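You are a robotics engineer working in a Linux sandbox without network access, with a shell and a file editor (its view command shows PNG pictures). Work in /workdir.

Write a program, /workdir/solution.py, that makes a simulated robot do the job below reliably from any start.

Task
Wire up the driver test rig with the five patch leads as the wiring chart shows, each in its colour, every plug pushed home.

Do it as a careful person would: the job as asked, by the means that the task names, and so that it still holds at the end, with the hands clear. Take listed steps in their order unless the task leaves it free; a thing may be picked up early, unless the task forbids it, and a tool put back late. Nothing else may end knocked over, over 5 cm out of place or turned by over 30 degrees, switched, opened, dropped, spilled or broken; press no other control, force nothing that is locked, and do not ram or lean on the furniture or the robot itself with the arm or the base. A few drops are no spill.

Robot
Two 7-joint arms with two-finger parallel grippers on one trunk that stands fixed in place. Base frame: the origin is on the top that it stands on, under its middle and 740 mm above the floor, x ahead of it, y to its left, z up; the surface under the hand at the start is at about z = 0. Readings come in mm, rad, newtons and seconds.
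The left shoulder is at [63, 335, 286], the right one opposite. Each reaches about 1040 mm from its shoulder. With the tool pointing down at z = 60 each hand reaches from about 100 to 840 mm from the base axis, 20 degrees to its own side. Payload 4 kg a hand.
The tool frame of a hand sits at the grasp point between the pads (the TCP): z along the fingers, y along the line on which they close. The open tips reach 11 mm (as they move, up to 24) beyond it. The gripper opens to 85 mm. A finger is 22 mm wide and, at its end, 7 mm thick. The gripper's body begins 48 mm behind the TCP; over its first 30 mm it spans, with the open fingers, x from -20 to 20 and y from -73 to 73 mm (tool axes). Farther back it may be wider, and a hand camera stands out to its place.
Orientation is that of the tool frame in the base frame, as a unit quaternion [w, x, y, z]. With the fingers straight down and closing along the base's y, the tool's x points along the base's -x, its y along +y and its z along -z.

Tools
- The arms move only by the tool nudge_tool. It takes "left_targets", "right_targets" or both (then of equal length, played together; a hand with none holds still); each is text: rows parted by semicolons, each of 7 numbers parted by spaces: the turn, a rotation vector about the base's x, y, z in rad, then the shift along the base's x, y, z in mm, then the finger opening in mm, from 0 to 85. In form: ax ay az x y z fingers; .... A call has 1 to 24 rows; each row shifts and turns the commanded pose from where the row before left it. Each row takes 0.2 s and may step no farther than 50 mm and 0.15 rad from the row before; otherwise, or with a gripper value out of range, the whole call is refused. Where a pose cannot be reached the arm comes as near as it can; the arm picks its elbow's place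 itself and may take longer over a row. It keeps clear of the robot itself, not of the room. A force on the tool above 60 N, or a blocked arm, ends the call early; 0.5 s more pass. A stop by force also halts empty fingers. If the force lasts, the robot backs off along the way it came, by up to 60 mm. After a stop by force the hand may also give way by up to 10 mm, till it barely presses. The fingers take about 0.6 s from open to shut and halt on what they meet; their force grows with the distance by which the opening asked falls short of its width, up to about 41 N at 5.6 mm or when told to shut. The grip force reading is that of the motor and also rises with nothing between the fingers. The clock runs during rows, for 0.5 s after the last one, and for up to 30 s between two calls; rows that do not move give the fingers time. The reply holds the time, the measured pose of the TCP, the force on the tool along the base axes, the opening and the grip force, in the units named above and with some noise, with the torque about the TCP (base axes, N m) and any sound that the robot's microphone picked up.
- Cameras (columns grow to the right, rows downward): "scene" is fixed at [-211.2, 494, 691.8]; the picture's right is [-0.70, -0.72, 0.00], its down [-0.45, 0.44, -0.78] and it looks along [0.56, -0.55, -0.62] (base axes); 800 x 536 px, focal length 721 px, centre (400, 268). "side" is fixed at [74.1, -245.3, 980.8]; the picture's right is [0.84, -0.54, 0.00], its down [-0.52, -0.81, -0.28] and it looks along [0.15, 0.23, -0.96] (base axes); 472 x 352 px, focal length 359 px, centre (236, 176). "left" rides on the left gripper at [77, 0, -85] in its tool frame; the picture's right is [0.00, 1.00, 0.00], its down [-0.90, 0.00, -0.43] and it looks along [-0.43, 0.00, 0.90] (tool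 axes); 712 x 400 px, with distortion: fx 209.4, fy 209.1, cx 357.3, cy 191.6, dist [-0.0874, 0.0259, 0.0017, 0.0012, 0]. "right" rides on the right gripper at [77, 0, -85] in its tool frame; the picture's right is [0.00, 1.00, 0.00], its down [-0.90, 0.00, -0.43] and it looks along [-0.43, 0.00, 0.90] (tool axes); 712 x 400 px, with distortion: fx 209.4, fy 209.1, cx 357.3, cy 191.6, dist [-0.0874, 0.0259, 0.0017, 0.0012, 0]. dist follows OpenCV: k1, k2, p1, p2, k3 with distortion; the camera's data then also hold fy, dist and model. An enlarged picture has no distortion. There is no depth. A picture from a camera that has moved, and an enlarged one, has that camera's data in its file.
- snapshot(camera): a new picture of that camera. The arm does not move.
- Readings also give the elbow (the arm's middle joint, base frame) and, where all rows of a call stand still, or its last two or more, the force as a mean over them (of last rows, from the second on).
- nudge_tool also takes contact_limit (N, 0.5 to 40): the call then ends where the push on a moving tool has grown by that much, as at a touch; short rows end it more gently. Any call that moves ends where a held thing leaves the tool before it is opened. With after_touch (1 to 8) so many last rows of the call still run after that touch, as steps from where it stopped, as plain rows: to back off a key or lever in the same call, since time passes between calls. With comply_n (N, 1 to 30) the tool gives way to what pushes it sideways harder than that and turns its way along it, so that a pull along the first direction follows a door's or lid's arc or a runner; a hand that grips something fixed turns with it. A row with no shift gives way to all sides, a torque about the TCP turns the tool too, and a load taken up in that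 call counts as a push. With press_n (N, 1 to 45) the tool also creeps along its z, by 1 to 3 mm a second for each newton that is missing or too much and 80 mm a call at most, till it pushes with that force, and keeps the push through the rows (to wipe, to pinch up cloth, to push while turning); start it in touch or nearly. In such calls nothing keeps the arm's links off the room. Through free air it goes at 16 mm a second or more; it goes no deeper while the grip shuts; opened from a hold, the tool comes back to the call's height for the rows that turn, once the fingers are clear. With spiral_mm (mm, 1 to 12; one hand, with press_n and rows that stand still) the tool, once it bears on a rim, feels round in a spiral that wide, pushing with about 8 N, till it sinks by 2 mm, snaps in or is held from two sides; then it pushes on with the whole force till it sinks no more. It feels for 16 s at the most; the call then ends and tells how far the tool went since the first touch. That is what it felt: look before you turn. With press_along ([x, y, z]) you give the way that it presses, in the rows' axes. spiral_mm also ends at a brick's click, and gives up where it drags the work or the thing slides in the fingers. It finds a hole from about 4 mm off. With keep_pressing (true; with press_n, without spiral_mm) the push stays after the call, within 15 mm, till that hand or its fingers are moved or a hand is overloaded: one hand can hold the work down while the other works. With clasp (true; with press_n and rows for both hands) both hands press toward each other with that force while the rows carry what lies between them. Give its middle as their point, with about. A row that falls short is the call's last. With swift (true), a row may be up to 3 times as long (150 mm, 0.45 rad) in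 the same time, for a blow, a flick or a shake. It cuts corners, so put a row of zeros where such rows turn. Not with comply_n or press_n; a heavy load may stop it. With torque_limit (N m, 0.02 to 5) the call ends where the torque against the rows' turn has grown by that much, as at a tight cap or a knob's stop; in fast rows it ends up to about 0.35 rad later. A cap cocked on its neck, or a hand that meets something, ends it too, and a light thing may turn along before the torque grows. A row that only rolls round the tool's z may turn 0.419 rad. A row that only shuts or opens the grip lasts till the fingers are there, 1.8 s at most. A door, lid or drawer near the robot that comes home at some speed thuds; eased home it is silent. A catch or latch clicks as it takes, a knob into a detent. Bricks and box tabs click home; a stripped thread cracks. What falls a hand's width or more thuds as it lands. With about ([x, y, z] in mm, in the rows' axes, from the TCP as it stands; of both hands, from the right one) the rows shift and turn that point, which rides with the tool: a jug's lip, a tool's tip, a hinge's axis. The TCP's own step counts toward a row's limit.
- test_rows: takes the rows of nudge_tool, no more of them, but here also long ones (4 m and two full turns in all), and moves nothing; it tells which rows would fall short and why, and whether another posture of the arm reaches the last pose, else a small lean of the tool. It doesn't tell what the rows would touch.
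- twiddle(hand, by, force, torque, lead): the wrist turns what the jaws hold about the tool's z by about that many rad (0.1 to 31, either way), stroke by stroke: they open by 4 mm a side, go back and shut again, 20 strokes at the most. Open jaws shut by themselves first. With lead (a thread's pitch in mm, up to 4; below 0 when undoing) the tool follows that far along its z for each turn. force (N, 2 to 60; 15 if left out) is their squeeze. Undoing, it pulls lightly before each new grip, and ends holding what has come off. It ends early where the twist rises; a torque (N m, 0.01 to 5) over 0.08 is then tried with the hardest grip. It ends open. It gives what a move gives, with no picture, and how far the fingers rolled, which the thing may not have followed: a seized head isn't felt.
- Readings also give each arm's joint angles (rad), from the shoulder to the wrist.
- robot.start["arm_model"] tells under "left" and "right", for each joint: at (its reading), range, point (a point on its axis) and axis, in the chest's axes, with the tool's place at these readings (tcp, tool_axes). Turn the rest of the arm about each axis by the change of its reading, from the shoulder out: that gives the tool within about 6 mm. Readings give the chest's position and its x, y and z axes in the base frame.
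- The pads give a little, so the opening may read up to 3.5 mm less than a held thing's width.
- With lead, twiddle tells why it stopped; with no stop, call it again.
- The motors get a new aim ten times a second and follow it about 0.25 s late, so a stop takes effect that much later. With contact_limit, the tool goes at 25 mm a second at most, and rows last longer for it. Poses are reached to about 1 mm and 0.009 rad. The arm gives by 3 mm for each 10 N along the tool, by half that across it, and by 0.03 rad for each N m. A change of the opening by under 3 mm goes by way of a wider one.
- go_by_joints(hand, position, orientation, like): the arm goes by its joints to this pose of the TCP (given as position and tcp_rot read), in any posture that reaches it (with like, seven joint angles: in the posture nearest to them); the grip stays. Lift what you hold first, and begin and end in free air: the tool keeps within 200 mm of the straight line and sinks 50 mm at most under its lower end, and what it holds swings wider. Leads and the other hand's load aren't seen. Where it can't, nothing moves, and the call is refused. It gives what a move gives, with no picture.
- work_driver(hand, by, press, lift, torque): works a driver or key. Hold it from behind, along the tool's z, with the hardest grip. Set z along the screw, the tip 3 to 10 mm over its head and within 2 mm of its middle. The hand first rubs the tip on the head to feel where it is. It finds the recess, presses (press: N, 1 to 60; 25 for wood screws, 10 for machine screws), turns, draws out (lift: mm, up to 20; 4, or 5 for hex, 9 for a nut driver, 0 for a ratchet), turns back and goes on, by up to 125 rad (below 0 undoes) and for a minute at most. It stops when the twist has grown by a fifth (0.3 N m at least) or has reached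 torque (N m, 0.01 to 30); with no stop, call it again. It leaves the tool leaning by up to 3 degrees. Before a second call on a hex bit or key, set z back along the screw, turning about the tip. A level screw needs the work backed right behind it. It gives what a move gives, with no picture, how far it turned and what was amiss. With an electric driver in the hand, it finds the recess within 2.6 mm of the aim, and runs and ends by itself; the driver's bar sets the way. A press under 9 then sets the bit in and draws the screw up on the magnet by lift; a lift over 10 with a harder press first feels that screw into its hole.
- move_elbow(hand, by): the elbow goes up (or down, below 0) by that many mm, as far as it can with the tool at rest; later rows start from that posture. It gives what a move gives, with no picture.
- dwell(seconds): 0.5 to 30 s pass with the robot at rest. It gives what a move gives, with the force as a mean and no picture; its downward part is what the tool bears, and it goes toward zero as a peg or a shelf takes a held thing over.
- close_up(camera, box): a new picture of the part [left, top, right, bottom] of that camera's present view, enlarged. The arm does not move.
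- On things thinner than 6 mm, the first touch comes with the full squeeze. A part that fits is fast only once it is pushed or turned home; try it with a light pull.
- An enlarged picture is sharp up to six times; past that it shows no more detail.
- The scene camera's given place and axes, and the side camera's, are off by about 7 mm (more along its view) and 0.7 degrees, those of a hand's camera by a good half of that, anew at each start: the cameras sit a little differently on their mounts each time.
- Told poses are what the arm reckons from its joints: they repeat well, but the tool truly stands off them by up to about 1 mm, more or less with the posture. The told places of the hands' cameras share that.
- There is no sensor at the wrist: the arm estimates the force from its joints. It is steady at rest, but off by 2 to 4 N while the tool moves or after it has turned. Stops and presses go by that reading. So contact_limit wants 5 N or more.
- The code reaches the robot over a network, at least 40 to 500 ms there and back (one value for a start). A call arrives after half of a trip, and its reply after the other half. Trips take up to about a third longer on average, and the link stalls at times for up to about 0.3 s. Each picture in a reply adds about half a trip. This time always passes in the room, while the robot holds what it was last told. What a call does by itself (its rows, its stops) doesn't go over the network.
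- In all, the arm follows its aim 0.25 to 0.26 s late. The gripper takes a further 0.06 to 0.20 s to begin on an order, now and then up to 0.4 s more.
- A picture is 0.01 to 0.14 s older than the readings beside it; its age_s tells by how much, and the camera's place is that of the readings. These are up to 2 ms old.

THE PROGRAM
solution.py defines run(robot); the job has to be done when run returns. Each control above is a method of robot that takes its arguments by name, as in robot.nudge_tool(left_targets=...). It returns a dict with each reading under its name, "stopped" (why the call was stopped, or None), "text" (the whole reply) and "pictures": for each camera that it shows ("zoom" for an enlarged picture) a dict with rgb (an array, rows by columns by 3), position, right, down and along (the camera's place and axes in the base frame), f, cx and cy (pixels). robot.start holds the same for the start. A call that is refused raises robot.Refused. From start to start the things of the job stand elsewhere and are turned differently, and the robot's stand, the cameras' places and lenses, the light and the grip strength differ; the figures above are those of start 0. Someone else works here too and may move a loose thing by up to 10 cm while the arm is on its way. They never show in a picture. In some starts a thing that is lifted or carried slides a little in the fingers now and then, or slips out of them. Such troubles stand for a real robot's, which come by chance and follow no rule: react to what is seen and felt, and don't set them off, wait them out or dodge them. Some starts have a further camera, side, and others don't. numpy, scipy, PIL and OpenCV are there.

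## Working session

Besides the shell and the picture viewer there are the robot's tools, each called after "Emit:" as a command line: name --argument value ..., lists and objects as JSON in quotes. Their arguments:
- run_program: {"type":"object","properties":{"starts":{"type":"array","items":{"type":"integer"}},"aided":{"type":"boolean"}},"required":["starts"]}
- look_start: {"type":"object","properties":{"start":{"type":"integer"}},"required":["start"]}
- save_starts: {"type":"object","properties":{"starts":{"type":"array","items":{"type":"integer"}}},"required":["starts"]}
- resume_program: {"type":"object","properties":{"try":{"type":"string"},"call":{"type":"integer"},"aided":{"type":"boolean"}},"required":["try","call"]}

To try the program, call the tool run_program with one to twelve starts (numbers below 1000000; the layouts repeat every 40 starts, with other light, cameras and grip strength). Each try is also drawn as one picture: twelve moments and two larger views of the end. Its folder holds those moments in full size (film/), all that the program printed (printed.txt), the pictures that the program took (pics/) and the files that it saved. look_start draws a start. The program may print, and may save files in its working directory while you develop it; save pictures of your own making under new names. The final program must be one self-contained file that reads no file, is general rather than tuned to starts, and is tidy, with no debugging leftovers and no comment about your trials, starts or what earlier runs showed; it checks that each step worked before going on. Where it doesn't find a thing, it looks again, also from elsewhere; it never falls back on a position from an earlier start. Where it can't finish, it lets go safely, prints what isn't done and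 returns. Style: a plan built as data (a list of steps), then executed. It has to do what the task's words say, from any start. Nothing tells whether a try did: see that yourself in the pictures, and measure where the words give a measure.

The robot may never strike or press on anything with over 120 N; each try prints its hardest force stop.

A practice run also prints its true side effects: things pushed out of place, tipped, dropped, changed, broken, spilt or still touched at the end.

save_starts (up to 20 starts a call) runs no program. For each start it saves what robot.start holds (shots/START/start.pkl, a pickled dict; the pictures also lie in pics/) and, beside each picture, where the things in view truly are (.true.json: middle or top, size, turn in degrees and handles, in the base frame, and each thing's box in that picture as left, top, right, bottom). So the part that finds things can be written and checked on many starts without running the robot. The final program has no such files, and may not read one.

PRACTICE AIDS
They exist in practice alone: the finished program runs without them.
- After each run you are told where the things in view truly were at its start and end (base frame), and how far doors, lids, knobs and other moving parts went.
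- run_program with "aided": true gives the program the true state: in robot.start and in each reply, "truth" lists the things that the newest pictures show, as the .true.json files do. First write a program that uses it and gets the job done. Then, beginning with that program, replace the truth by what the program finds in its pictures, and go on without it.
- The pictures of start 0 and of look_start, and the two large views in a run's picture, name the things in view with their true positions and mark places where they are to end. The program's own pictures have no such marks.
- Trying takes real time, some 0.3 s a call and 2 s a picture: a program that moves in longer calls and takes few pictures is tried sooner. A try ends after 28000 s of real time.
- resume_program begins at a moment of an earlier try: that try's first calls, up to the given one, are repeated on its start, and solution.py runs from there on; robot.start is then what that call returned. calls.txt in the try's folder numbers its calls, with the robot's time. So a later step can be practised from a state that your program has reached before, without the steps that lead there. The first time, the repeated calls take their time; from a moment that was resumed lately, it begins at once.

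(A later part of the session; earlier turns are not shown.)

```bash
cd /workdir && cat src/f_arms.py src/z_dbg.py
```

```text
# ---------------------------------------------------------------- the arms

BASES = {"left": np.array([60.0, 330.0]), "right": np.array([60.0, -330.0])}
OPEN = 85.0


class Trouble(Exception):
    """A step did not work out."""


def other(hand):
    return "right" if hand == "left" else "left"


def wrist_turn(hand, pose):
    """How far the tool is turned from the arm's own plane; 180 is the middle of the wrist's range."""
    turn = pose[3] - bearing(np.asarray(pose[:2]) - BASES[hand])
    return turn if hand == "left" else 360.0 - turn


class Arms:
    """Moves and pictures in terms of poses."""

    def __init__(self, robot):
        self.robot, self.state = robot, robot.start
        self.mounts = {hand: Mount(robot.start, hand) for hand in BASES}
        self.yaw = {hand: 0.0 for hand in BASES}
        self.grip = {hand: OPEN for hand in BASES}

    def place(self, hand):
        return np.array(self.state[hand + "_position"], float)

    def tool(self, hand):
        return from_quaternion(self.state[hand + "_tcp_rot"])

    def gap(self, hand):
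        return self.state[hand + "_finger_gap"]

    def pose(self, hand):
        tool = self.tool(hand)
        yaw = self.yaw[hand] + wrap(bearing(tool[:, 1]) - 90 - self.yaw[hand])
        return np.array([*self.place(hand), yaw, math.degrees(math.atan2(tool[:, 2] @ heading(yaw), -tool[2, 2]))])

    def play(self, hand, rows, **options):
        """Run rows of (turn, shift); tells whether the robot stopped them."""
        lines = [" ".join(f"{value:.4f}" for value in (*turn, *shift, self.grip[hand])) for turn, shift in rows]
        for first in range(0, len(lines), 24):
            self.state = self.robot.nudge_tool(**{hand + "_targets": "; ".join(lines[first:first + 24])}, **options)
            self.yaw[hand] = self.pose(hand)[3]
            if self.state["stopped"]:
                return True
        return False

    def move(self, hand, *poses, grip=None, step=45.0, settle=0):
        """Go through these poses in free air, keeping off the arm's own base."""
        here, tool = self.pose(hand), self.tool(hand)
        path = [here]
        for pose in poses:
            pose = np.append(pose, [0.0] * (5 - len(pose)))
            change = pose - path[-1]
            count = math.ceil(max(np.linalg.norm(change[:3]) / step, np.linalg.norm(change[3:]) / 7.0, 1))
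            path += list(np.linspace(path[-1], pose, count + 1)[1:])
        path = np.array(path)
        outward = path[:, :2] - BASES[hand]
        radius = np.linalg.norm(outward, axis=1, keepdims=True)
        path[:, :2] = BASES[hand] + outward * np.maximum(1.0, min(275.0, radius[0, 0], radius[-1, 0]) / radius)
        rows = []
        for before, after in zip(path, path[1:]):
            turn = Rotation.from_matrix(attitude(*after[3:]) @ tool.T).as_rotvec()
            parts = math.ceil(max(np.linalg.norm(turn) / 0.145, np.linalg.norm((after - before)[:3]) / 49.0, 1))
            rows += [(turn / parts, (after - before)[:3] / parts)] * parts
            tool = attitude(*after[3:])
        self.grip[hand] = self.grip[hand] if grip is None else grip
        if self.play(hand, rows + [(np.zeros(3), np.zeros(3))] * settle):
            raise Trouble(f"the {hand} arm was stopped: {self.state['stopped']}")
        miss = self.pose(hand) - path[-1]
        if np.linalg.norm(miss[:3]) > 8 or np.abs(miss[3:]).max() > 4:
            raise Trouble(f"the {hand} arm fell short of its pose")

    def slide(self, hand, shift, step=10.0, settle=0, **options):
        """Shift the tool in a straight line from where it was last sent; tells whether it was stopped."""
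        count = math.ceil(max(np.linalg.norm(shift) / step, 1))
        rows = [(np.zeros(3), np.asarray(shift) / count)] * count + [(np.zeros(3), np.zeros(3))] * settle
        return self.play(hand, rows, **options)

    def fingers(self, hand, grip):
        self.grip[hand] = grip
        self.slide(hand, np.zeros(3), settle=2)
        return self.gap(hand)

    def jump(self, hand, pose):
        """Go to a pose by the joints, into the plain posture with the elbow up."""
        side = -1.0 if hand == "left" else 1.0
        swing = math.radians(bearing(np.asarray(pose[:2]) - BASES[hand]))
        like = [side * swing, 0.25, 0.0, 1.6, 0.0, 1.3, float(np.clip(math.radians(180 - wrist_turn(hand, pose)), -2.6, 2.6))]
        x, y, z, w = Rotation.from_matrix(attitude(*pose[3:])).as_quat()
        self.state = self.robot.go_by_joints(hand=hand, position=[float(v) for v in pose[:3]], orientation=[w, x, y, z], like=like)
        self.yaw[hand] = pose[3]
        if np.linalg.norm(self.place(hand) - pose[:3]) > 10:
            raise Trouble(f"the {hand} arm did not get to its place")

    def look(self, hand, box):
        reply = self.robot.close_up(camera=hand, box=[int(round(edge)) for edge in box])
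        return View(reply["pictures"]["zoom"], self.mounts[hand])

    def box_round(self, hand, points, margin=4.0):
        """The part of the hand camera's picture that shows these points."""
        mount, lens = self.mounts[hand], self.robot.start["pictures"][hand]
        local = ((np.asarray(points) - self.place(hand)) @ self.tool(hand) - mount.place - mount.shift) @ mount.axes
        flat = local[:, :2] / local[:, 2:]
        square = np.sum(flat ** 2, axis=1, keepdims=True)
        uv = [lens["cx"], lens["cy"]] + lens["f"] * flat * (1 + lens["dist"][0] * square + lens["dist"][1] * square ** 2)
        size = np.array(lens["rgb"].shape[1::-1])
        return [*np.clip(uv.min(0) - margin, 0, size - 20), *np.clip(uv.max(0) + margin, 20, size)]



import pickle, copy, time
np.set_printoptions(precision=1, suppress=True, linewidth=250, legacy="1.25")
LOG = []
REC = []


class Recorder:
    def __init__(self, robot):
        self.r, self.start, self.Refused, self.last, self.n = robot, robot.start, robot.Refused, robot.start, 0
        REC.append(self)

    def __getattr__(self, name):
        def call(**k):
            r = getattr(self.r, name)(**k)
            self.n += 1
            if "left_position" in r:
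                self.last = r
            LOG.append([name, "", k, r, self.last, {"call": self.n}])
            return r
        return call

    def save(self):
        for e in LOG:
            for p in (e[3].get("pictures") or {}).values():
                if p["rgb"].ndim == 3:
                    p["rgb"] = cv2.imencode(".png", p["rgb"])[1]
        pickle.dump({"start": self.start, "log": LOG}, open("log.pkl", "wb"))


def tag(name, count=1, **info):
    for e in LOG[-count:]:
        e[1] = name
        e[5].update({k: (dict(vars(v)) if hasattr(v, "__dataclass_fields__") else v) for k, v in copy.deepcopy(info).items()})


def short(x):
    if hasattr(x, "__dataclass_fields__"):
        return "(" + " ".join(short(v) for v in vars(x).values()) + ")"
    if isinstance(x, (list, tuple)):
        return "[" + " ".join(short(v) for v in x) + "]"
    if isinstance(x, (float, np.floating)):
        return "%.2f" % x if abs(x) < 10 else "%.1f" % x
    return " ".join(str(x).split())


def note(*a):
    with open("notes.txt", "a") as f:
        f.write("%d t%.0f " % (REC[0].n, REC[0].last["time"]) + " ".join(short(x) for x in a) + "\n")
```

```bash
cd /workdir && cat src/g_job.py
```

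```text
# ---------------------------------------------------------------- the job

GRASP_HEIGHT = 25.3      # the fingertips are then just off the bench
HOVER_HEIGHT = 135.0     # the fingertips then clear the boxes
CARRY_HEIGHT = 95.0
PLUG_GAP = (9.3, 13.0)   # what the fingers read on a plug's barrel
LONGEST_TURN = 200.0
TETHER = 300.0           # how far a plug may be taken from the socket that holds its lead's other end


@dataclass
class Grasp:
    """Where the fingers go down, how wide, and how much is in their way."""
    place: np.ndarray
    yaw: float
    opening: float
    cost: float


@dataclass
class Carry:
    """One way to move a plug: by which hand, with which yaw, to a socket or else to a pose on the bench."""
    cost: float
    plug: Plug
    hand: str
    yaw: float
    goal: np.ndarray
    socket: int = None


class Job:
    def __init__(self, robot):
        self.arms = Arms(robot)
        self.rig = None
        self.rigs = {}
        self.chart = None
        self.filled = set()
        self.working = None
        self.failures = []

    # ------------------------------------------------------------ places

    def rest_pose(self, hand):
        if hand == "left":
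            return np.array([440.0, 400.0, 310.0, 90.0])
        return np.array([420.0, -370.0 if self.rig is None else min(self.rig.origin[1] - 380, -330.0), 320.0, 180.0])

    def can_reach(self, hand, pose):
        """Whether the hand can stand upright here, low over the bench, clear of the robot and the boxes."""
        place, ahead = np.asarray(pose[:2]), heading(pose[3])[:2]
        camera = place - 80 * ahead
        turn, own_side = wrist_turn(hand, pose), place[1] * np.sign(BASES[hand][1])
        across = math.radians(pose[3] - self.rig.yaw)
        needed = max(64 * abs(math.sin(across)) + 26 * abs(math.cos(across)), 45 * math.cos(across), -80 * math.cos(across))
        return (258 < np.linalg.norm(place - BASES[hand]) < 690
                and (-35 <= turn <= 320 or 320 < turn <= 385 and own_side > 160)
                and abs(place[1] - self.rest_pose(other(hand))[1]) > 165
                and own_side > -abs(self.rest_pose(other(hand))[1])
                and all(np.linalg.norm(place - post) > 150 and np.linalg.norm(camera - post) > 115
                        for post in (np.zeros(2), BASES[other(hand)]))
                and self.rig.local(place)[0] > needed and -500 < self.rig.local(place)[1] < 360)

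    def yaws_for(self, hand, place, yaw):
        return [yaw + turns for turns in (-360, 0, 360) if self.can_reach(hand, (*place[:2], 0, yaw + turns))]

    def on_bench(self, points):
        before, along = self.rig.local(points)
        x, y = points[..., 0], points[..., 1]
        return (before > 5) & (along > -580) & (along < 400) & (np.hypot(x - 60, np.abs(y) - 330) > 55) & (np.hypot(x, y) > 70)

    def sockets_of(self, colour):
        return [index for index, shown in enumerate(self.chart) if shown == colour]

    # ------------------------------------------------------------ getting ready

    def rise(self, hand, height=HOVER_HEIGHT):
        pose = self.arms.pose(hand)
        if pose[2] < height - 5:
            self.arms.move(hand, [*pose[:2], height, *pose[3:]])

    def send_to_rest(self, hand):
        self.rise(hand)
        pose, rest = self.arms.pose(hand), self.rest_pose(hand)
        self.arms.move(hand, [*pose[:2], max(pose[2], 200.0), pose[3]], rest, grip=OPEN)

    def take_over(self, hand):
        """Only one arm works before the rig at a time."""
        if self.working not in (None, hand):
            self.send_to_rest(self.working)
        self.working = hand

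    def make_room(self):
        self.arms.jump("right", self.rest_pose("right"))

    def find_rig(self):
        self.working = "left"
        for y, tilt in ((30, 8), (-90, 14), (80, 2)):
            self.arms.jump("left", np.array([300.0, y, 300.0, 0.0, tilt]))
            self.rig = find_driver([self.arms.look("left", box) for box in ((0, 0, 400, 226), (312, 0, 712, 226))])
            if self.rig is not None:
                self.arms.move("right", self.rest_pose("right"))
                return
        raise Trouble("the driver box was not found")

    def survey(self, hand):
        """Find where this hand's camera sits, and the sockets as this arm reckons them."""
        self.take_over(hand)
        arms, rig = self.arms, self.rig
        side, yaw = (1.0, 0.0) if hand == "left" else (-1.0, 360.0)
        near = min(side * rig.origin[1] + 120, 90.0) * side - rig.origin[1]
        middle = min(side * rig.origin[1], 70.0) * side - rig.origin[1]
        for back in (0.0, 20.0, -15.0):
            arms.move(hand, [*rig.point(10 + back, middle, 250), yaw, 40], grip=OPEN, settle=2)
            outline = FingerOutline(arms.look(hand, (222, 190, 492, 342)), arms.gap(hand))
            if not outline.place_camera():
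                continue
            views = []
            for before, along, height, tilt in ((40, middle, 230, 18), (80, near, 135, 22), (80, near - side * 200, 135, 22)):
                arms.move(hand, [*rig.point(before + back, along, height), yaw, tilt], settle=3)
                reach = 300 if height > 200 else 230
                for ends in ((along - reach, along + 30), (along - 30, along + reach)):
                    corners = [rig.point(0, np.clip(end, -305, 305), z) for end in ends for z in (0, 72)]
                    views.append(arms.look(hand, arms.box_round(hand, corners)))
            self.rigs[hand] = measure_rig(views, rig, outline)
            note("survey", hand, self.rigs[hand], arms.mounts[hand].shift, np.degrees(arms.mounts[hand].turn))  # DBG
            if self.rigs[hand] is not None:
                self.rig = self.rigs["left"]
                return
        self.rigs.pop(hand, None)
        raise Trouble("the ten sockets were not found")

    def read_wiring(self):
        for before, along, tilt in ((10, -24, 48), (-10, -50, 53), (30, 0, 50)):
            along = min(along, 70 - self.rig.origin[1])
            self.arms.move("left", [*self.rig.point(before, along, 250), 0.0, tilt], grip=OPEN, settle=1)
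            corners = [self.rig.point(-250, end, 185) for end in (-250, 210)]
            left, top, right, bottom = self.arms.box_round("left", corners)
            self.chart = read_chart(self.arms.look("left", (left, top - 60, right, bottom + 60)))
            note("chart", self.chart)  # DBG
            if self.chart is not None:
                return
        raise Trouble("the wiring chart could not be read")

    # ------------------------------------------------------------ looking at the leads

    def overview(self, sideways=0.0):
        self.take_over("left")
        arms, rig = self.arms, self.rig
        pose = np.array([275.0, min(rig.origin[1] + sideways, 40.0), 300.0, 0.0, -4.0])
        self.rise("left")
        arms.move("left", pose, grip=OPEN, settle=1)
        if abs(arms.state["left_joint angles"][2]) > 0.6 or arms.state["left_joint angles"][1] < 0:
            arms.jump("left", pose)
        views = [arms.look("left", box) for box in ((0, 0, 400, 226), (312, 0, 712, 226))]
        tag("over", 2)  # DBG
        return TopView(views, (20, rig.origin[1] - 580), (rig.origin[0], rig.origin[1] + 400), 1.0, self.on_bench)

    def close_view(self, hand, place, yaw):
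        """Hover over a place and look at it."""
        arms = self.arms
        over = np.asarray(place[:2]) + 20 * heading(yaw)[:2]
        here = arms.pose(hand)
        arms.move(hand, [*over, min(max(here[2], HOVER_HEIGHT), 190.0), yaw], [*over, HOVER_HEIGHT, yaw], grip=OPEN, settle=3)
        view = arms.look(hand, (200, 50, 514, 226))
        tag("hover")  # DBG
        return TopView([view], place[:2] - 100, place[:2] + 100, 0.5, self.on_bench)

    def loose_plugs(self, top, colour):
        """The plugs of that colour that lie on the bench."""
        seated = [self.rig.socket(index)[:2] - 10 * self.rig.inward[:2] for index in self.sockets_of(colour) if index in self.filled]
        plugs = [plug for plug in top.plugs(colour) if all(np.linalg.norm(plug.place - place) > 40 for place in seated)]
        return plugs[:2 - len(seated)]

    @staticmethod
    def best_grasp(top, place, yaw, own_width, openings, offsets):
        """Of these openings and offsets along the thing, the pair that has least in the fingers' way."""
        grasps = []
        for (opening, dislike), (offset, distaste) in itertools.product(openings.items(), offsets.items()):
            def cover(across):
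                points = placed(mirrored(patch((offset - 11, offset + 11), across, 1.0)), place, np.array(yaw))
                return top.at(top.things, points).mean()
            cost = 10 * cover((opening / 2 - 1, opening / 2 + 8.5)) + 10 * cover((own_width + 2, max(opening / 2, own_width + 3)))
            grasps.append(Grasp(place + offset * heading(yaw)[:2], yaw, opening, cost + dislike + distaste))
        return min(grasps, key=lambda grasp: grasp.cost)

    def plug_grasp(self, top, plug):
        return self.best_grasp(top, plug.place, plug.yaw, BARREL_RADIUS, {24: 0.0, 20: 0.15, 17: 0.4, 32: 0.1}, {-7: 0.0, -11: 0.2, -3: 0.2})

    # ------------------------------------------------------------ choosing what to do

    def straight_carries(self, plug):
        """The ways to take a plug from where it lies right into a free socket of its colour."""
        grip = plug.place - 7 * heading(plug.yaw)[:2]
        for hand, index in itertools.product(BASES, set(self.sockets_of(plug.colour)) - self.filled):
            before_socket = self.rig.point(50, self.rig.along[index], 0)
            for yaw, end in itertools.product(self.yaws_for(hand, grip, plug.yaw), self.yaws_for(hand, before_socket, self.rig.yaw)):
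                if abs(end - yaw) < LONGEST_TURN:
                    cost = abs(end - yaw) / 200 + np.linalg.norm(before_socket[:2] - grip) / 600 + 0.5 * (hand == "right")
                    yield Carry(cost, plug, hand, yaw, np.append(before_socket, end), index)

    def within_tether(self, colour, place, slack=0.0):
        anchors = [self.rig.point(45, self.rig.along[index], 0)[:2] for index in self.sockets_of(colour) if index in self.filled]
        return all(np.linalg.norm(place - anchor) < TETHER - slack for anchor in anchors)

    def staged_carries(self, top, plug):
        """The ways to lay a plug down on a free spot from which it can go into its socket."""
        grip = plug.place - 7 * heading(plug.yaw)[:2]
        for hand in BASES:
            for yaw in self.yaws_for(hand, grip, plug.yaw):
                for before, along, turn in itertools.product((130, 180, 230), range(-300, 301, 50), range(-135, 136, 45)):
                    goal = np.append(self.rig.point(before, along, 0), yaw + turn)
                    if not (self.can_reach(hand, goal) and self.within_tether(plug.colour, goal[:2], 50)):
                        continue
                    onward = [min((carry.cost for carry in self.straight_carries(Plug(plug.colour, goal[:2], wrap(goal[3] + error), 0))),
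                                  default=np.inf) for error in (-20, 20)]
                    if max(onward) < np.inf:
                        clutter = top.at(top.things, placed(patch((-30, 40), (-25, 25), 2), goal[:2], goal[3])).mean()
                        cost = 2 + max(onward) + abs(turn) / 200 + np.linalg.norm(goal[:2] - grip) / 600 + 20 * clutter
                        yield Carry(cost, plug, hand, yaw, goal)

    def bad_luck(self, place):
        return sum(np.linalg.norm(place - earlier) < 15 for earlier in self.failures)

    def choose_carry(self, top, plugs):
        options = []
        for plug in plugs:
            carries = list(self.straight_carries(plug)) or list(self.staged_carries(top, plug))
            extra = self.plug_grasp(top, plug).cost + 1.5 * self.bad_luck(plug.place)
            if self.bad_luck(plug.place) < 2:
                options += [(carry.cost + extra, carry) for carry in carries]
        return min(options, key=lambda option: option[0], default=(0, None))[1]

    def order_of_leads(self):
        """Leads go first whose cable, once plugged in, will lie on the fewest other plugs."""
        top = self.overview()
        places = {colour: [self.rig.local(plug.place) for plug in top.plugs(colour)[:2]] for colour in COLOURS}
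        order = []
        while len(order) < len(COLOURS):
            waiting = [colour for colour in COLOURS if colour not in order]

            def harm(colour):
                low, high = sorted(self.rig.along[self.sockets_of(colour)])
                covered = sum(before < 220 and low - 60 < along < high + 60
                              for name in waiting if name != colour for before, along in places[name])
                return covered + min((before for before, _ in places[colour]), default=400) / 150
            order.append(min(waiting, key=harm))
        return order

    # ------------------------------------------------------------ handling

    def close_on(self, hand, grasp):
        """Lower the fingers round a thing on the bench and shut them; gives the gap they read."""
        arms = self.arms
        yaw = arms.yaw[hand] + wrap(grasp.yaw - arms.yaw[hand])
        arms.move(hand, [*grasp.place, 105.0, yaw], [*grasp.place, 48.0, yaw], grip=grasp.opening, step=35, settle=3)
        if arms.slide(hand, np.append(grasp.place, GRASP_HEIGHT) - arms.place(hand), step=5, contact_limit=8):
            note("descent stopped", arms.place(hand), arms.state["stopped"])  # DBG
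            if arms.place(hand)[2] > GRASP_HEIGHT + 4:
                raise Trouble("the fingers landed on something")
            arms.slide(hand, 0.5 * UP)
        return arms.fingers(hand, 0.0)

    def pick_up(self, carry):
        arms, hand = self.arms, carry.hand
        self.take_over(hand)
        if hand not in self.rigs:
            self.survey(hand)
        top = self.close_view(hand, carry.plug.place, carry.yaw)
        near = [plug for plug in self.loose_plugs(top, carry.plug.colour)
                if np.linalg.norm(plug.place - carry.plug.place) < 15 and abs(wrap(plug.yaw - carry.yaw)) < 20]
        if not near:
            raise Trouble("the plug is not where it was seen")
        plug = min(near, key=lambda plug: np.linalg.norm(plug.place - carry.plug.place))
        grasp = self.plug_grasp(top, plug)
        gap = self.close_on(hand, grasp)
        note("grasp", plug, grasp, "gap", gap, arms.place(hand))  # DBG
        if not PLUG_GAP[0] < gap < PLUG_GAP[1]:
            raise Trouble("the fingers did not close on the plug alone")
        here = arms.place(hand)
        return Hold((plug.place - here[:2]) @ heading(plug.yaw)[:2], here[2] - BARREL_RADIUS)

    def carry_to(self, hand, goal):
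        """Lift what the hand holds, take it over and lower it to the goal."""
        here = self.arms.pose(hand)
        out = max(0.0, 90 - self.rig.local(here[:2])[0]) * self.rig.inward[:2]
        self.arms.move(hand, [*(here[:2] - 0.3 * out), 60.0, here[3]], [*(here[:2] - out), CARRY_HEIGHT, here[3]],
                       [*goal[:2], CARRY_HEIGHT, *goal[3:]], goal, step=28, settle=3)

    def let_go(self, hand, opening=24.0):
        self.arms.fingers(hand, opening)
        self.rise(hand)

    def aim_pose(self, hand, hold, hole, standoff, yaw):
        """The pose that puts the held plug on a socket's axis, its tip that far before the face."""
        tilt = -hold.pitch
        return np.array([*(hole - standoff * self.rigs[hand].inward - attitude(yaw, tilt) @ hold.point(PIN_TIP)), yaw, tilt])

    def plug_into(self, carry, hold):
        arms, hand, rig = self.arms, carry.hand, self.rigs[carry.hand]
        hole, yaw = rig.socket(carry.socket), carry.goal[3]

        def depth():
            return (arms.place(hand) + arms.tool(hand) @ hold.point(PIN_TIP) - hole) @ rig.inward
        def photo(name):  # DBG
            pts = [arms.place(hand) + arms.tool(hand) @ hold.point(-38), hole + 14 * UP]  # DBG
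            arms.look(hand, arms.box_round(hand, pts)); tag(name, 1, hold=hold, hole=hole, colour=carry.plug.colour, rig=rig)  # DBG
        self.carry_to(hand, self.aim_pose(hand, hold, hole, 20.0, yaw))
        photo("aim")  # DBG
        arms.move(hand, self.aim_pose(hand, hold, hole, 5.0, yaw), step=8, settle=3)
        error = self.aim_pose(hand, hold, hole, 5.0, yaw)[:3] - arms.place(hand)
        arms.slide(hand, error, settle=1)
        photo("near")  # DBG
        stopped = arms.slide(hand, 14 * rig.inward, step=3, contact_limit=7)
        note("stage1", stopped, error, "depth %.1f" % depth(), arms.state[hand + "_force"], arms.state["stopped"])  # DBG
        if depth() < 4.5:
            photo("miss")  # DBG
            arms.slide(hand, -20 * rig.inward)
            raise Trouble("the pin missed the socket")
        stopped = arms.slide(hand, (32 - depth()) * rig.inward, step=3, contact_limit=20)
        note("stage2", stopped, "depth %.1f" % depth(), arms.state[hand + "_force"], arms.pose(hand), arms.state["stopped"])  # DBG
        photo("home")  # DBG
        self.let_go(hand)
        self.filled.add(carry.socket)

    def drag_lead(self, top, colour, plugs):
        """Take a lead by its cable and draw it into the open."""
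        layer = top.maps[colour]
        cable = top.grid[layer > 0.6][:, :2]
        if len(cable) < 50:
            raise Trouble(f"the {colour} lead was not found")
        focus = plugs[0].place if plugs else cable[np.argmax(self.rig.local(cable)[0])]
        open_place = self.rig.point(170, np.clip(self.rig.local(focus)[1], -120, min(120, 60 - self.rig.origin[1])), 0)[:2]
        options = []
        for point in cable[::12]:
            around = cable[np.linalg.norm(cable - point, axis=1) < 12]
            spread, ways = np.linalg.eigh(np.cov(around.T)) if len(around) > 20 else ((9, 0), None)
            if spread[0] > 5 or spread[1] < 25 or self.rig.local(point)[0] < 110 and not self.within_tether(colour, point, 180):
                continue
            point = around.mean(0)
            for hand, sign in itertools.product(BASES, (1, -1)):
                for yaw in self.yaws_for(hand, point, bearing(sign * ways[:, 1])):
                    shift = open_place - focus
                    shift *= np.clip(np.linalg.norm(shift), 70, 170) / max(np.linalg.norm(shift), 1)
                    goal = np.array([*(point + shift), GRASP_HEIGHT + 1, yaw])
                    if self.can_reach(hand, goal) and self.within_tether(colour, goal[:2], 1.2 * np.linalg.norm(point - focus)):
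                        grasp = self.best_grasp(top, point, yaw, 2.5, {20: 0.0}, {0: 0.0})
                        cost = (grasp.cost + np.linalg.norm(point - focus) / 100 + (hand == "right") + 2 * self.bad_luck(point)
                                + abs(wrist_turn(hand, goal) - 130) / 400)
                        options.append((cost, hand, grasp, goal))
        if not options:
            raise Trouble(f"the {colour} lead lies out of reach")
        _, hand, grasp, goal = min(options, key=lambda option: option[0])
        note("drag", colour, hand, grasp, goal)  # DBG
        self.take_over(hand)
        if hand not in self.rigs:
            self.survey(hand)
        self.failures.append(grasp.place)
        top = self.close_view(hand, grasp.place, grasp.yaw)
        cable = top.grid[top.maps[colour] > 0.6][:, :2]
        cable = cable[np.linalg.norm(cable - grasp.place, axis=1) < 10]
        if len(cable) < 60:
            raise Trouble("the cable is not where it was seen")
        grasp.place = cable.mean(0)
        gap = self.close_on(hand, grasp)
        note("cable gap", gap)  # DBG
        if not 0.8 < gap < 5.5:
            raise Trouble("the fingers did not close on the cable alone")
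        here = self.arms.pose(hand)
        self.arms.move(hand, [*here[:2], 45.0, here[3]], [*goal[:2], 45.0, goal[3]], goal, step=20)
        self.let_go(hand)

    def back_off(self):
        """After trouble: set down what the working hand holds and lift it clear."""
        arms, hand = self.arms, self.working
        if hand is None:
            return
        here = arms.pose(hand)
        if arms.grip[hand] == 0 and arms.gap(hand) > 0.8 and here[2] > GRASP_HEIGHT + 6:
            away = max(0.0, 130 - self.rig.local(here[:2])[0]) * self.rig.inward[:2]
            arms.move(hand, [*(here[:2] - away), here[2], here[3]], [*(here[:2] - away), 42.0, here[3]], step=20)
            arms.slide(hand, (GRASP_HEIGHT + 1 - arms.place(hand)[2]) * UP, step=5, contact_limit=6)
        self.let_go(hand, max(24.0, min(arms.gap(hand) + 6, OPEN)))

    def plug_in(self, colour):
        """Put one more plug of this colour into a free socket that the chart gives it."""
        done = len(self.filled)
        for attempt in range(8):
            try:
                top = self.overview()
                plugs = self.loose_plugs(top, colour)
                carry = self.choose_carry(top, plugs)
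                note("choose", colour, plugs, "->", carry)  # DBG
                if carry is None:
                    self.drag_lead(top, colour, plugs)
                    continue
                self.failures.append(carry.plug.place)
                hold = self.pick_up(carry)
                if carry.socket is None:
                    self.carry_to(carry.hand, np.array([*carry.goal[:2], GRASP_HEIGHT + 3, carry.goal[3]]))
                    self.let_go(carry.hand)
                else:
                    self.plug_into(carry, hold)
            except Trouble as trouble:
                note("TROUBLE", trouble)  # DBG
                self.back_off()
            if len(self.filled) > done:
                self.failures.clear()
                return
        raise Trouble(f"a {colour} plug could not be put in")


def run(robot):
    robot = Recorder(robot)  # DBG
    job = Job(robot)
    try:
        job.make_room()
        job.find_rig()
        job.survey("left")
        job.read_wiring()
        order = job.order_of_leads()
        note("order", order)  # DBG
        for colour in order:
            for _ in range(2):
                try:
                    job.plug_in(colour)
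                except Trouble as trouble:
                    print(trouble)
                    break
        job.overview()
    finally:
        robot.save()  # DBG
```

```bash
cd /workdir && ls runs | tail -20 && cat runs/008_start0/notes.txt | cut -c1-260
```

```text
006_start0
006_start1
006_start14
006_start6
007_start1
007_start14
007_start18
007_start22
007_start24
007_start30
007_start32
007_start36
007_start6
007_start8
008_start0
008_start1
008_start14
008_start22
008_start24
008_start6
16 t25 survey left ([435.7 13.1 36. ] 0.04 [ 268.2 216.2 138.1 86.1 11.1 -38. -92.1 -141.1 -216.1 -268.2]) [-0.3 1.3 -6.5] [-0.1 -0.1 0.1]
18 t30 chart [red yellow red black yellow black blue green blue green]
21 t33 order [green blue red yellow black]
24 t36 choose green [(green [357.8 -88.5] 80.0 1.42) (green [399.3 -95.5] 79.4 1.36)] -> (0.47 (green [357.8 -88.5] 80.0 1.42) left 80.0 [ 385.8 -128. 0. 0. ] 7)
29 t50 grasp (green [355.7 -87.8] 81.2 1.49) ([354.7 -94.7] 81.2 24 0.01) gap 11.2 [354.7 -94.7 25.8]
35 t62 stage1 False [ 0.2 0.1 -0.4] depth 7.7 [-2.20 -1.20 2.20] None
36 t64 stage2 True depth 15.4 [-2.00 0.00 -0.70] [ 414.9 -127.8 55.8 -0.3 -0.8] stopped in row 9 (left hand): the force on the tool changed by as much as was asked; the commanded pose now lies on the row's line, as far along as the tool got
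42 t71 choose green [(green [399.2 -95.1] 67.9 1.36)] -> None
42 t71 drag green left ([ 358.5 -172.3] 56.3 20 0.00) [ 225. -172.3 26.3 56.3]
47 t83 cable gap 2.40
53 t92 choose green [(green [318.9 -22.3] 66.1 1.45)] -> (1.23 (green [318.9 -22.3] 66.1 1.45) right 426.1 [ 385.8 -255.1 0. 360. ] 9)
66 t117 survey right None [1.9 2.2 3.9] [0. 0. 0.]
77 t132 survey right None [2. 2.2 4.1] [0. 0. 0.]
88 t147 survey right None [1.9 2.3 4. ] [0. 0. 0.]
88 t147 TROUBLE the ten sockets were not found
94 t162 choose green [(green [319. -22.5] 66.1 1.44)] -> (1.22 (green [319. -22.5] 66.1 1.44) right 426.1 [ 385.8 -255.1 0. 360. ] 9)
107 t187 survey right None [1.9 2.2 4. ] [0. 0. 0.]
118 t202 survey right None [1.9 2.2 4.1] [0. 0. 0.]
129 t217 survey right None [2. 2.3 3.9] [0. 0. 0.]
129 t217 TROUBLE the ten sockets were not found
135 t233 choose green [(green [318.7 -22.8] 66.1 1.44)] -> None
135 t233 drag green left ([306.1 -51.8] 66.9 20 0.05) [236.1 -51.9 26.3 66.9]
140 t245 cable gap 5.50
140 t245 TROUBLE the fingers did not close on the cable alone
145 t252 choose green [(green [317.4 -21.8] 67.3 1.44)] -> None
145 t252 drag green left ([313.4 -91.5] 137.1 20 0.00) [243.4 -91.5 26.3 137.1]
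151 t268 cable gap 1.50
157 t279 choose green [(green [280.9 -42.6] 59.4 1.46)] -> (1.19 (green [280.9 -42.6] 59.4 1.46) right 419.4 [ 385.8 -255.1 0. 360. ] 9)
170 t304 survey right ([435.2 14. 35.6] -0.03 [ 268.2 216.1 138. 86. 11.1 -38. -92.1 -141.1 -216.2 -268.2]) [2.1 2.2 4.2] [-0.2 -0.1 -0.2]
175 t316 grasp (green [278.4 -41.5] 58.8 1.48) ([274.8 -47.5] 58.8 24 2.17) gap 11.7 [274.8 -47.4 24.7]
181 t328 stage1 True [-0.3 -0.4 0.1] depth -0.3 [-1.10 0.30 0.20] stopped in row 5 (right hand): the force on the tool changed by as much as was asked; the commanded pose now lies on the row's line, as far along as the tool got
183 t330 TROUBLE the pin missed the socket
192 t349 choose green [(green [ 377.8 -131.4] 33.9 1.33)] -> (0.87 (green [ 377.8 -131.4] 33.9 1.33) right 393.9 [ 385.8 -255.1 0. 360. ] 9)
199 t371 grasp (green [ 376.2 -130.4] 36.7 1.48) ([ 370.6 -134.6] 36.7 24 0.11) gap 11.2 [ 370.4 -135. 25. ]
205 t381 stage1 False [-0.9 -0. -0.2] depth 8.1 [-3.60 -1.90 2.30] None
206 t384 stage2 True depth 16.0 [-0.20 -0.30 -0.90] [ 414.3 -254.4 54.6 360.2 -0.6] stopped in row 8 (right hand): the force on the tool changed by as much as was asked; the commanded pose now lies on the row's line, as far along as the tool got
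214 t400 choose blue [(blue [343.4 124.5] 107.3 1.38) (blue [383.6 137.6] 106.7 1.35)] -> (0.87 (blue [343.4 124.5] 107.3 1.38) left 107.3 [385.7 -79. 0. 0. ] 6)
219 t414 grasp (blue [341.2 124.1] 108.2 1.50) ([343.4 117.5] 108.2 24 0.00) gap 11.2 [343.7 116.8 25.5]
226 t428 stage1 False [-0.1 0.4 0.2] depth 7.9 [-0.90 0.60 2.90] None
227 t430 stage2 True depth 15.5 [-0.40 1.00 -1.90] [414.3 -78.7 55. -0. -0.8] stopped in row 9 (left hand): the force on the tool changed by as much as was asked; the commanded pose now lies on the row's line, as far along as the tool got
233 t437 choose blue [(blue [380. 125.3] 93.3 1.36)] -> None
233 t437 TROUBLE the blue lead lies out of reach
237 t442 choose blue [(blue [379.9 125.3] 93.3 1.37)] -> None
237 t442 TROUBLE the blue lead lies out of reach
241 t446 choose blue [(blue [380. 124.8] 92.7 1.38)] -> None
241 t446 TROUBLE the blue lead lies out of reach
245 t451 choose blue [(blue [380.1 125.5] 93.3 1.37)] -> None
245 t451 TROUBLE the blue lead lies out of reach
249 t456 choose blue [(blue [380.1 125.3] 93.9 1.37)] -> None
249 t456 TROUBLE the blue lead lies out of reach
253 t460 choose blue [(blue [379.9 125.5] 93.3 1.35)] -> None
253 t460 TROUBLE the blue lead lies out of reach
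257 t465 choose blue [(blue [380.3 125.4] 93.3 1.41)] -> None
257 t465 TROUBLE the blue lead lies out of reach
261 t469 choose blue [(blue [379.7 124.9] 93.9 1.38)] -> None
261 t469 TROUBLE the blue lead lies out of reach
265 t474 choose red [(red [301.8 309.6] 90.0 1.30) (red [343.8 310.3] 90.6 1.26)] -> (0.53 (red [343.8 310.3] 90.6 1.26) left 90.6 [385.5 281.3 0. 0. ] 0)
270 t487 grasp (red [342.4 307.8] 91.2 1.44) ([342.5 300.8] 91.2 24 0.00) gap 11.2 [342.9 300.5 25.2]
276 t500 stage1 False [0.2 0.2 0.3] depth 8.0 [-2.40 0.20 0.90] None
277 t502 stage2 True depth 15.4 [-1.20 1.10 -0.80] [414.3 281.1 54.9 -0.2 -0.7] stopped in row 8 (left hand): the force on the tool changed by as much as was asked; the commanded pose now lies on the row's line, as far along as the tool got
283 t509 choose red [(red [301.6 309.6] 90.6 1.31)] -> None
283 t509 drag red left ([362.1 265. ] 63.4 20 0.01) [337.9 96.7 26.3 63.4]
288 t522 cable gap 1.50
289 t524 TROUBLE the left arm was stopped: stopped in row 7 (left hand): the force on the tool passed its limit at 65 N (the readings are from after the stop); the commanded pose is now the measured one
296 t535 choose red [(red [352.3 257.4] 32.4 1.26)] -> (0.34 (red [352.3 257.4] 32.4 1.26) left 32.4 [385.6 151.2 0. 0. ] 2)
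301 t546 grasp (red [349.1 256.7] 30.6 1.48) ([343.1 253.1] 30.6 24 0.00) gap 11.2 [343. 252.8 25. ]
307 t557 stage1 True [-0.5 -0.9 0.1] depth 5.6 [1.30 -1.30 1.70] stopped in row 5 (left hand): the force on the tool changed by as much as was asked; the commanded pose now lies on the row's line, as far along as the tool got
308 t560 stage2 True depth 16.1 [0.30 0.30 -2.10] [415.2 151.3 54.8 -0.1 -0.8] stopped in row 9 (left hand): the force on the tool changed by as much as was asked; the commanded pose now lies on the row's line, as far along as the tool got
314 t566 choose yellow [(yellow [213.4 17.9] 66.1 1.42) (yellow [261.5 28. ] 83.3 1.40)] -> (0.62 (yellow [261.5 28. ] 83.3 1.40) left 83.3 [385.7 24.2 0. 0. ] 4)
319 t579 grasp (yellow [259.7 28.4] 83.3 1.50) ([258.9 21.5] 83.3 24 0.12) gap 11.2 [258.9 21.5 25.4]
325 t591 stage1 False [ 0.7 0.2 -0.1] depth 7.7 [-2.10 -1.10 -1.40] None
326 t594 stage2 True depth 15.7 [0.40 0.30 -0.20] [415. 24. 55. -0.2 -0.5] stopped in row 9 (left hand): the force on the tool changed by as much as was asked; the commanded pose now lies on the row's line, as far along as the tool got
333 t604 choose yellow [(yellow [198.6 42.7] 113.9 1.36)] -> (1.01 (yellow [198.6 42.7] 113.9 1.36) left 113.9 [385.5 229.2 0. 0. ] 1)
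338 t618 grasp (yellow [196. 42.3] 113.3 1.50) ([198.8 35.8] 113.3 24 0.00) gap 11.2 [199.1 35.6 25.9]
345 t631 stage1 False [ 0.4 -0.2 0.5] depth 7.9 [-2.50 -0.60 1.80] None
346 t634 stage2 True depth 16.2 [-1.00 0.80 -0.20] [415. 229.3 56. -0.5 -0.5] stopped in row 9 (left hand): the force on the tool changed by as much as was asked; the commanded pose now lies on the row's line, as far along as the tool got
353 t643 choose black [(black [ 219.1 -211.5] 61.8 1.29) (black [ 242.1 -225.9] 80.6 1.10)] -> None
353 t643 TROUBLE the black lead lies out of reach
357 t648 choose black [(black [ 219.2 -211.9] 61.8 1.23) (black [ 242.9 -225.1] 80.6 1.08)] -> None
357 t648 TROUBLE the black lead lies out of reach
361 t652 choose black [(black [ 218.9 -212. ] 61.8 1.21) (black [ 241.1 -231.1] -98.5 1.07)] -> None
361 t652 drag black left ([ 226. -197.5] 58.9 20 1.41) [272.8 -92.5 26.3 58.9]
365 t663 descent stopped [ 222.7 -200.7 28.3] stopped in row 5 (left hand): the force on the tool changed by as much as was asked; the commanded pose now lies on the row's line, as far along as the tool got
367 t666 cable gap 11.2
367 t666 TROUBLE the fingers did not close on the cable alone
372 t673 choose black [(black [ 218.1 -211.1] 63.9 1.22) (black [ 243.6 -226.7] 78.8 1.11)] -> None
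372 t673 TROUBLE the black lead lies out of reach
376 t677 choose black [(black [ 217.9 -211.4] 63.3 1.21) (black [ 243.8 -226.7] 79.4 1.13)] -> None
376 t677 TROUBLE the black lead lies out of reach
380 t682 choose black [(black [ 217.9 -211.2] 63.3 1.22) (black [ 243.7 -226.5] 78.8 1.07)] -> None
380 t682 TROUBLE the black lead lies out of reach
384 t686 choose black [(black [ 217.5 -211.6] 63.3 1.21) (black [ 243.5 -226.9] 78.8 1.05)] -> None
384 t686 TROUBLE the black lead lies out of reach
388 t691 choose black [(black [ 217.7 -211.7] 63.3 1.25) (black [ 243.7 -226.2] 78.8 1.17)] -> None
388 t691 TROUBLE the black lead lies out of reach
```

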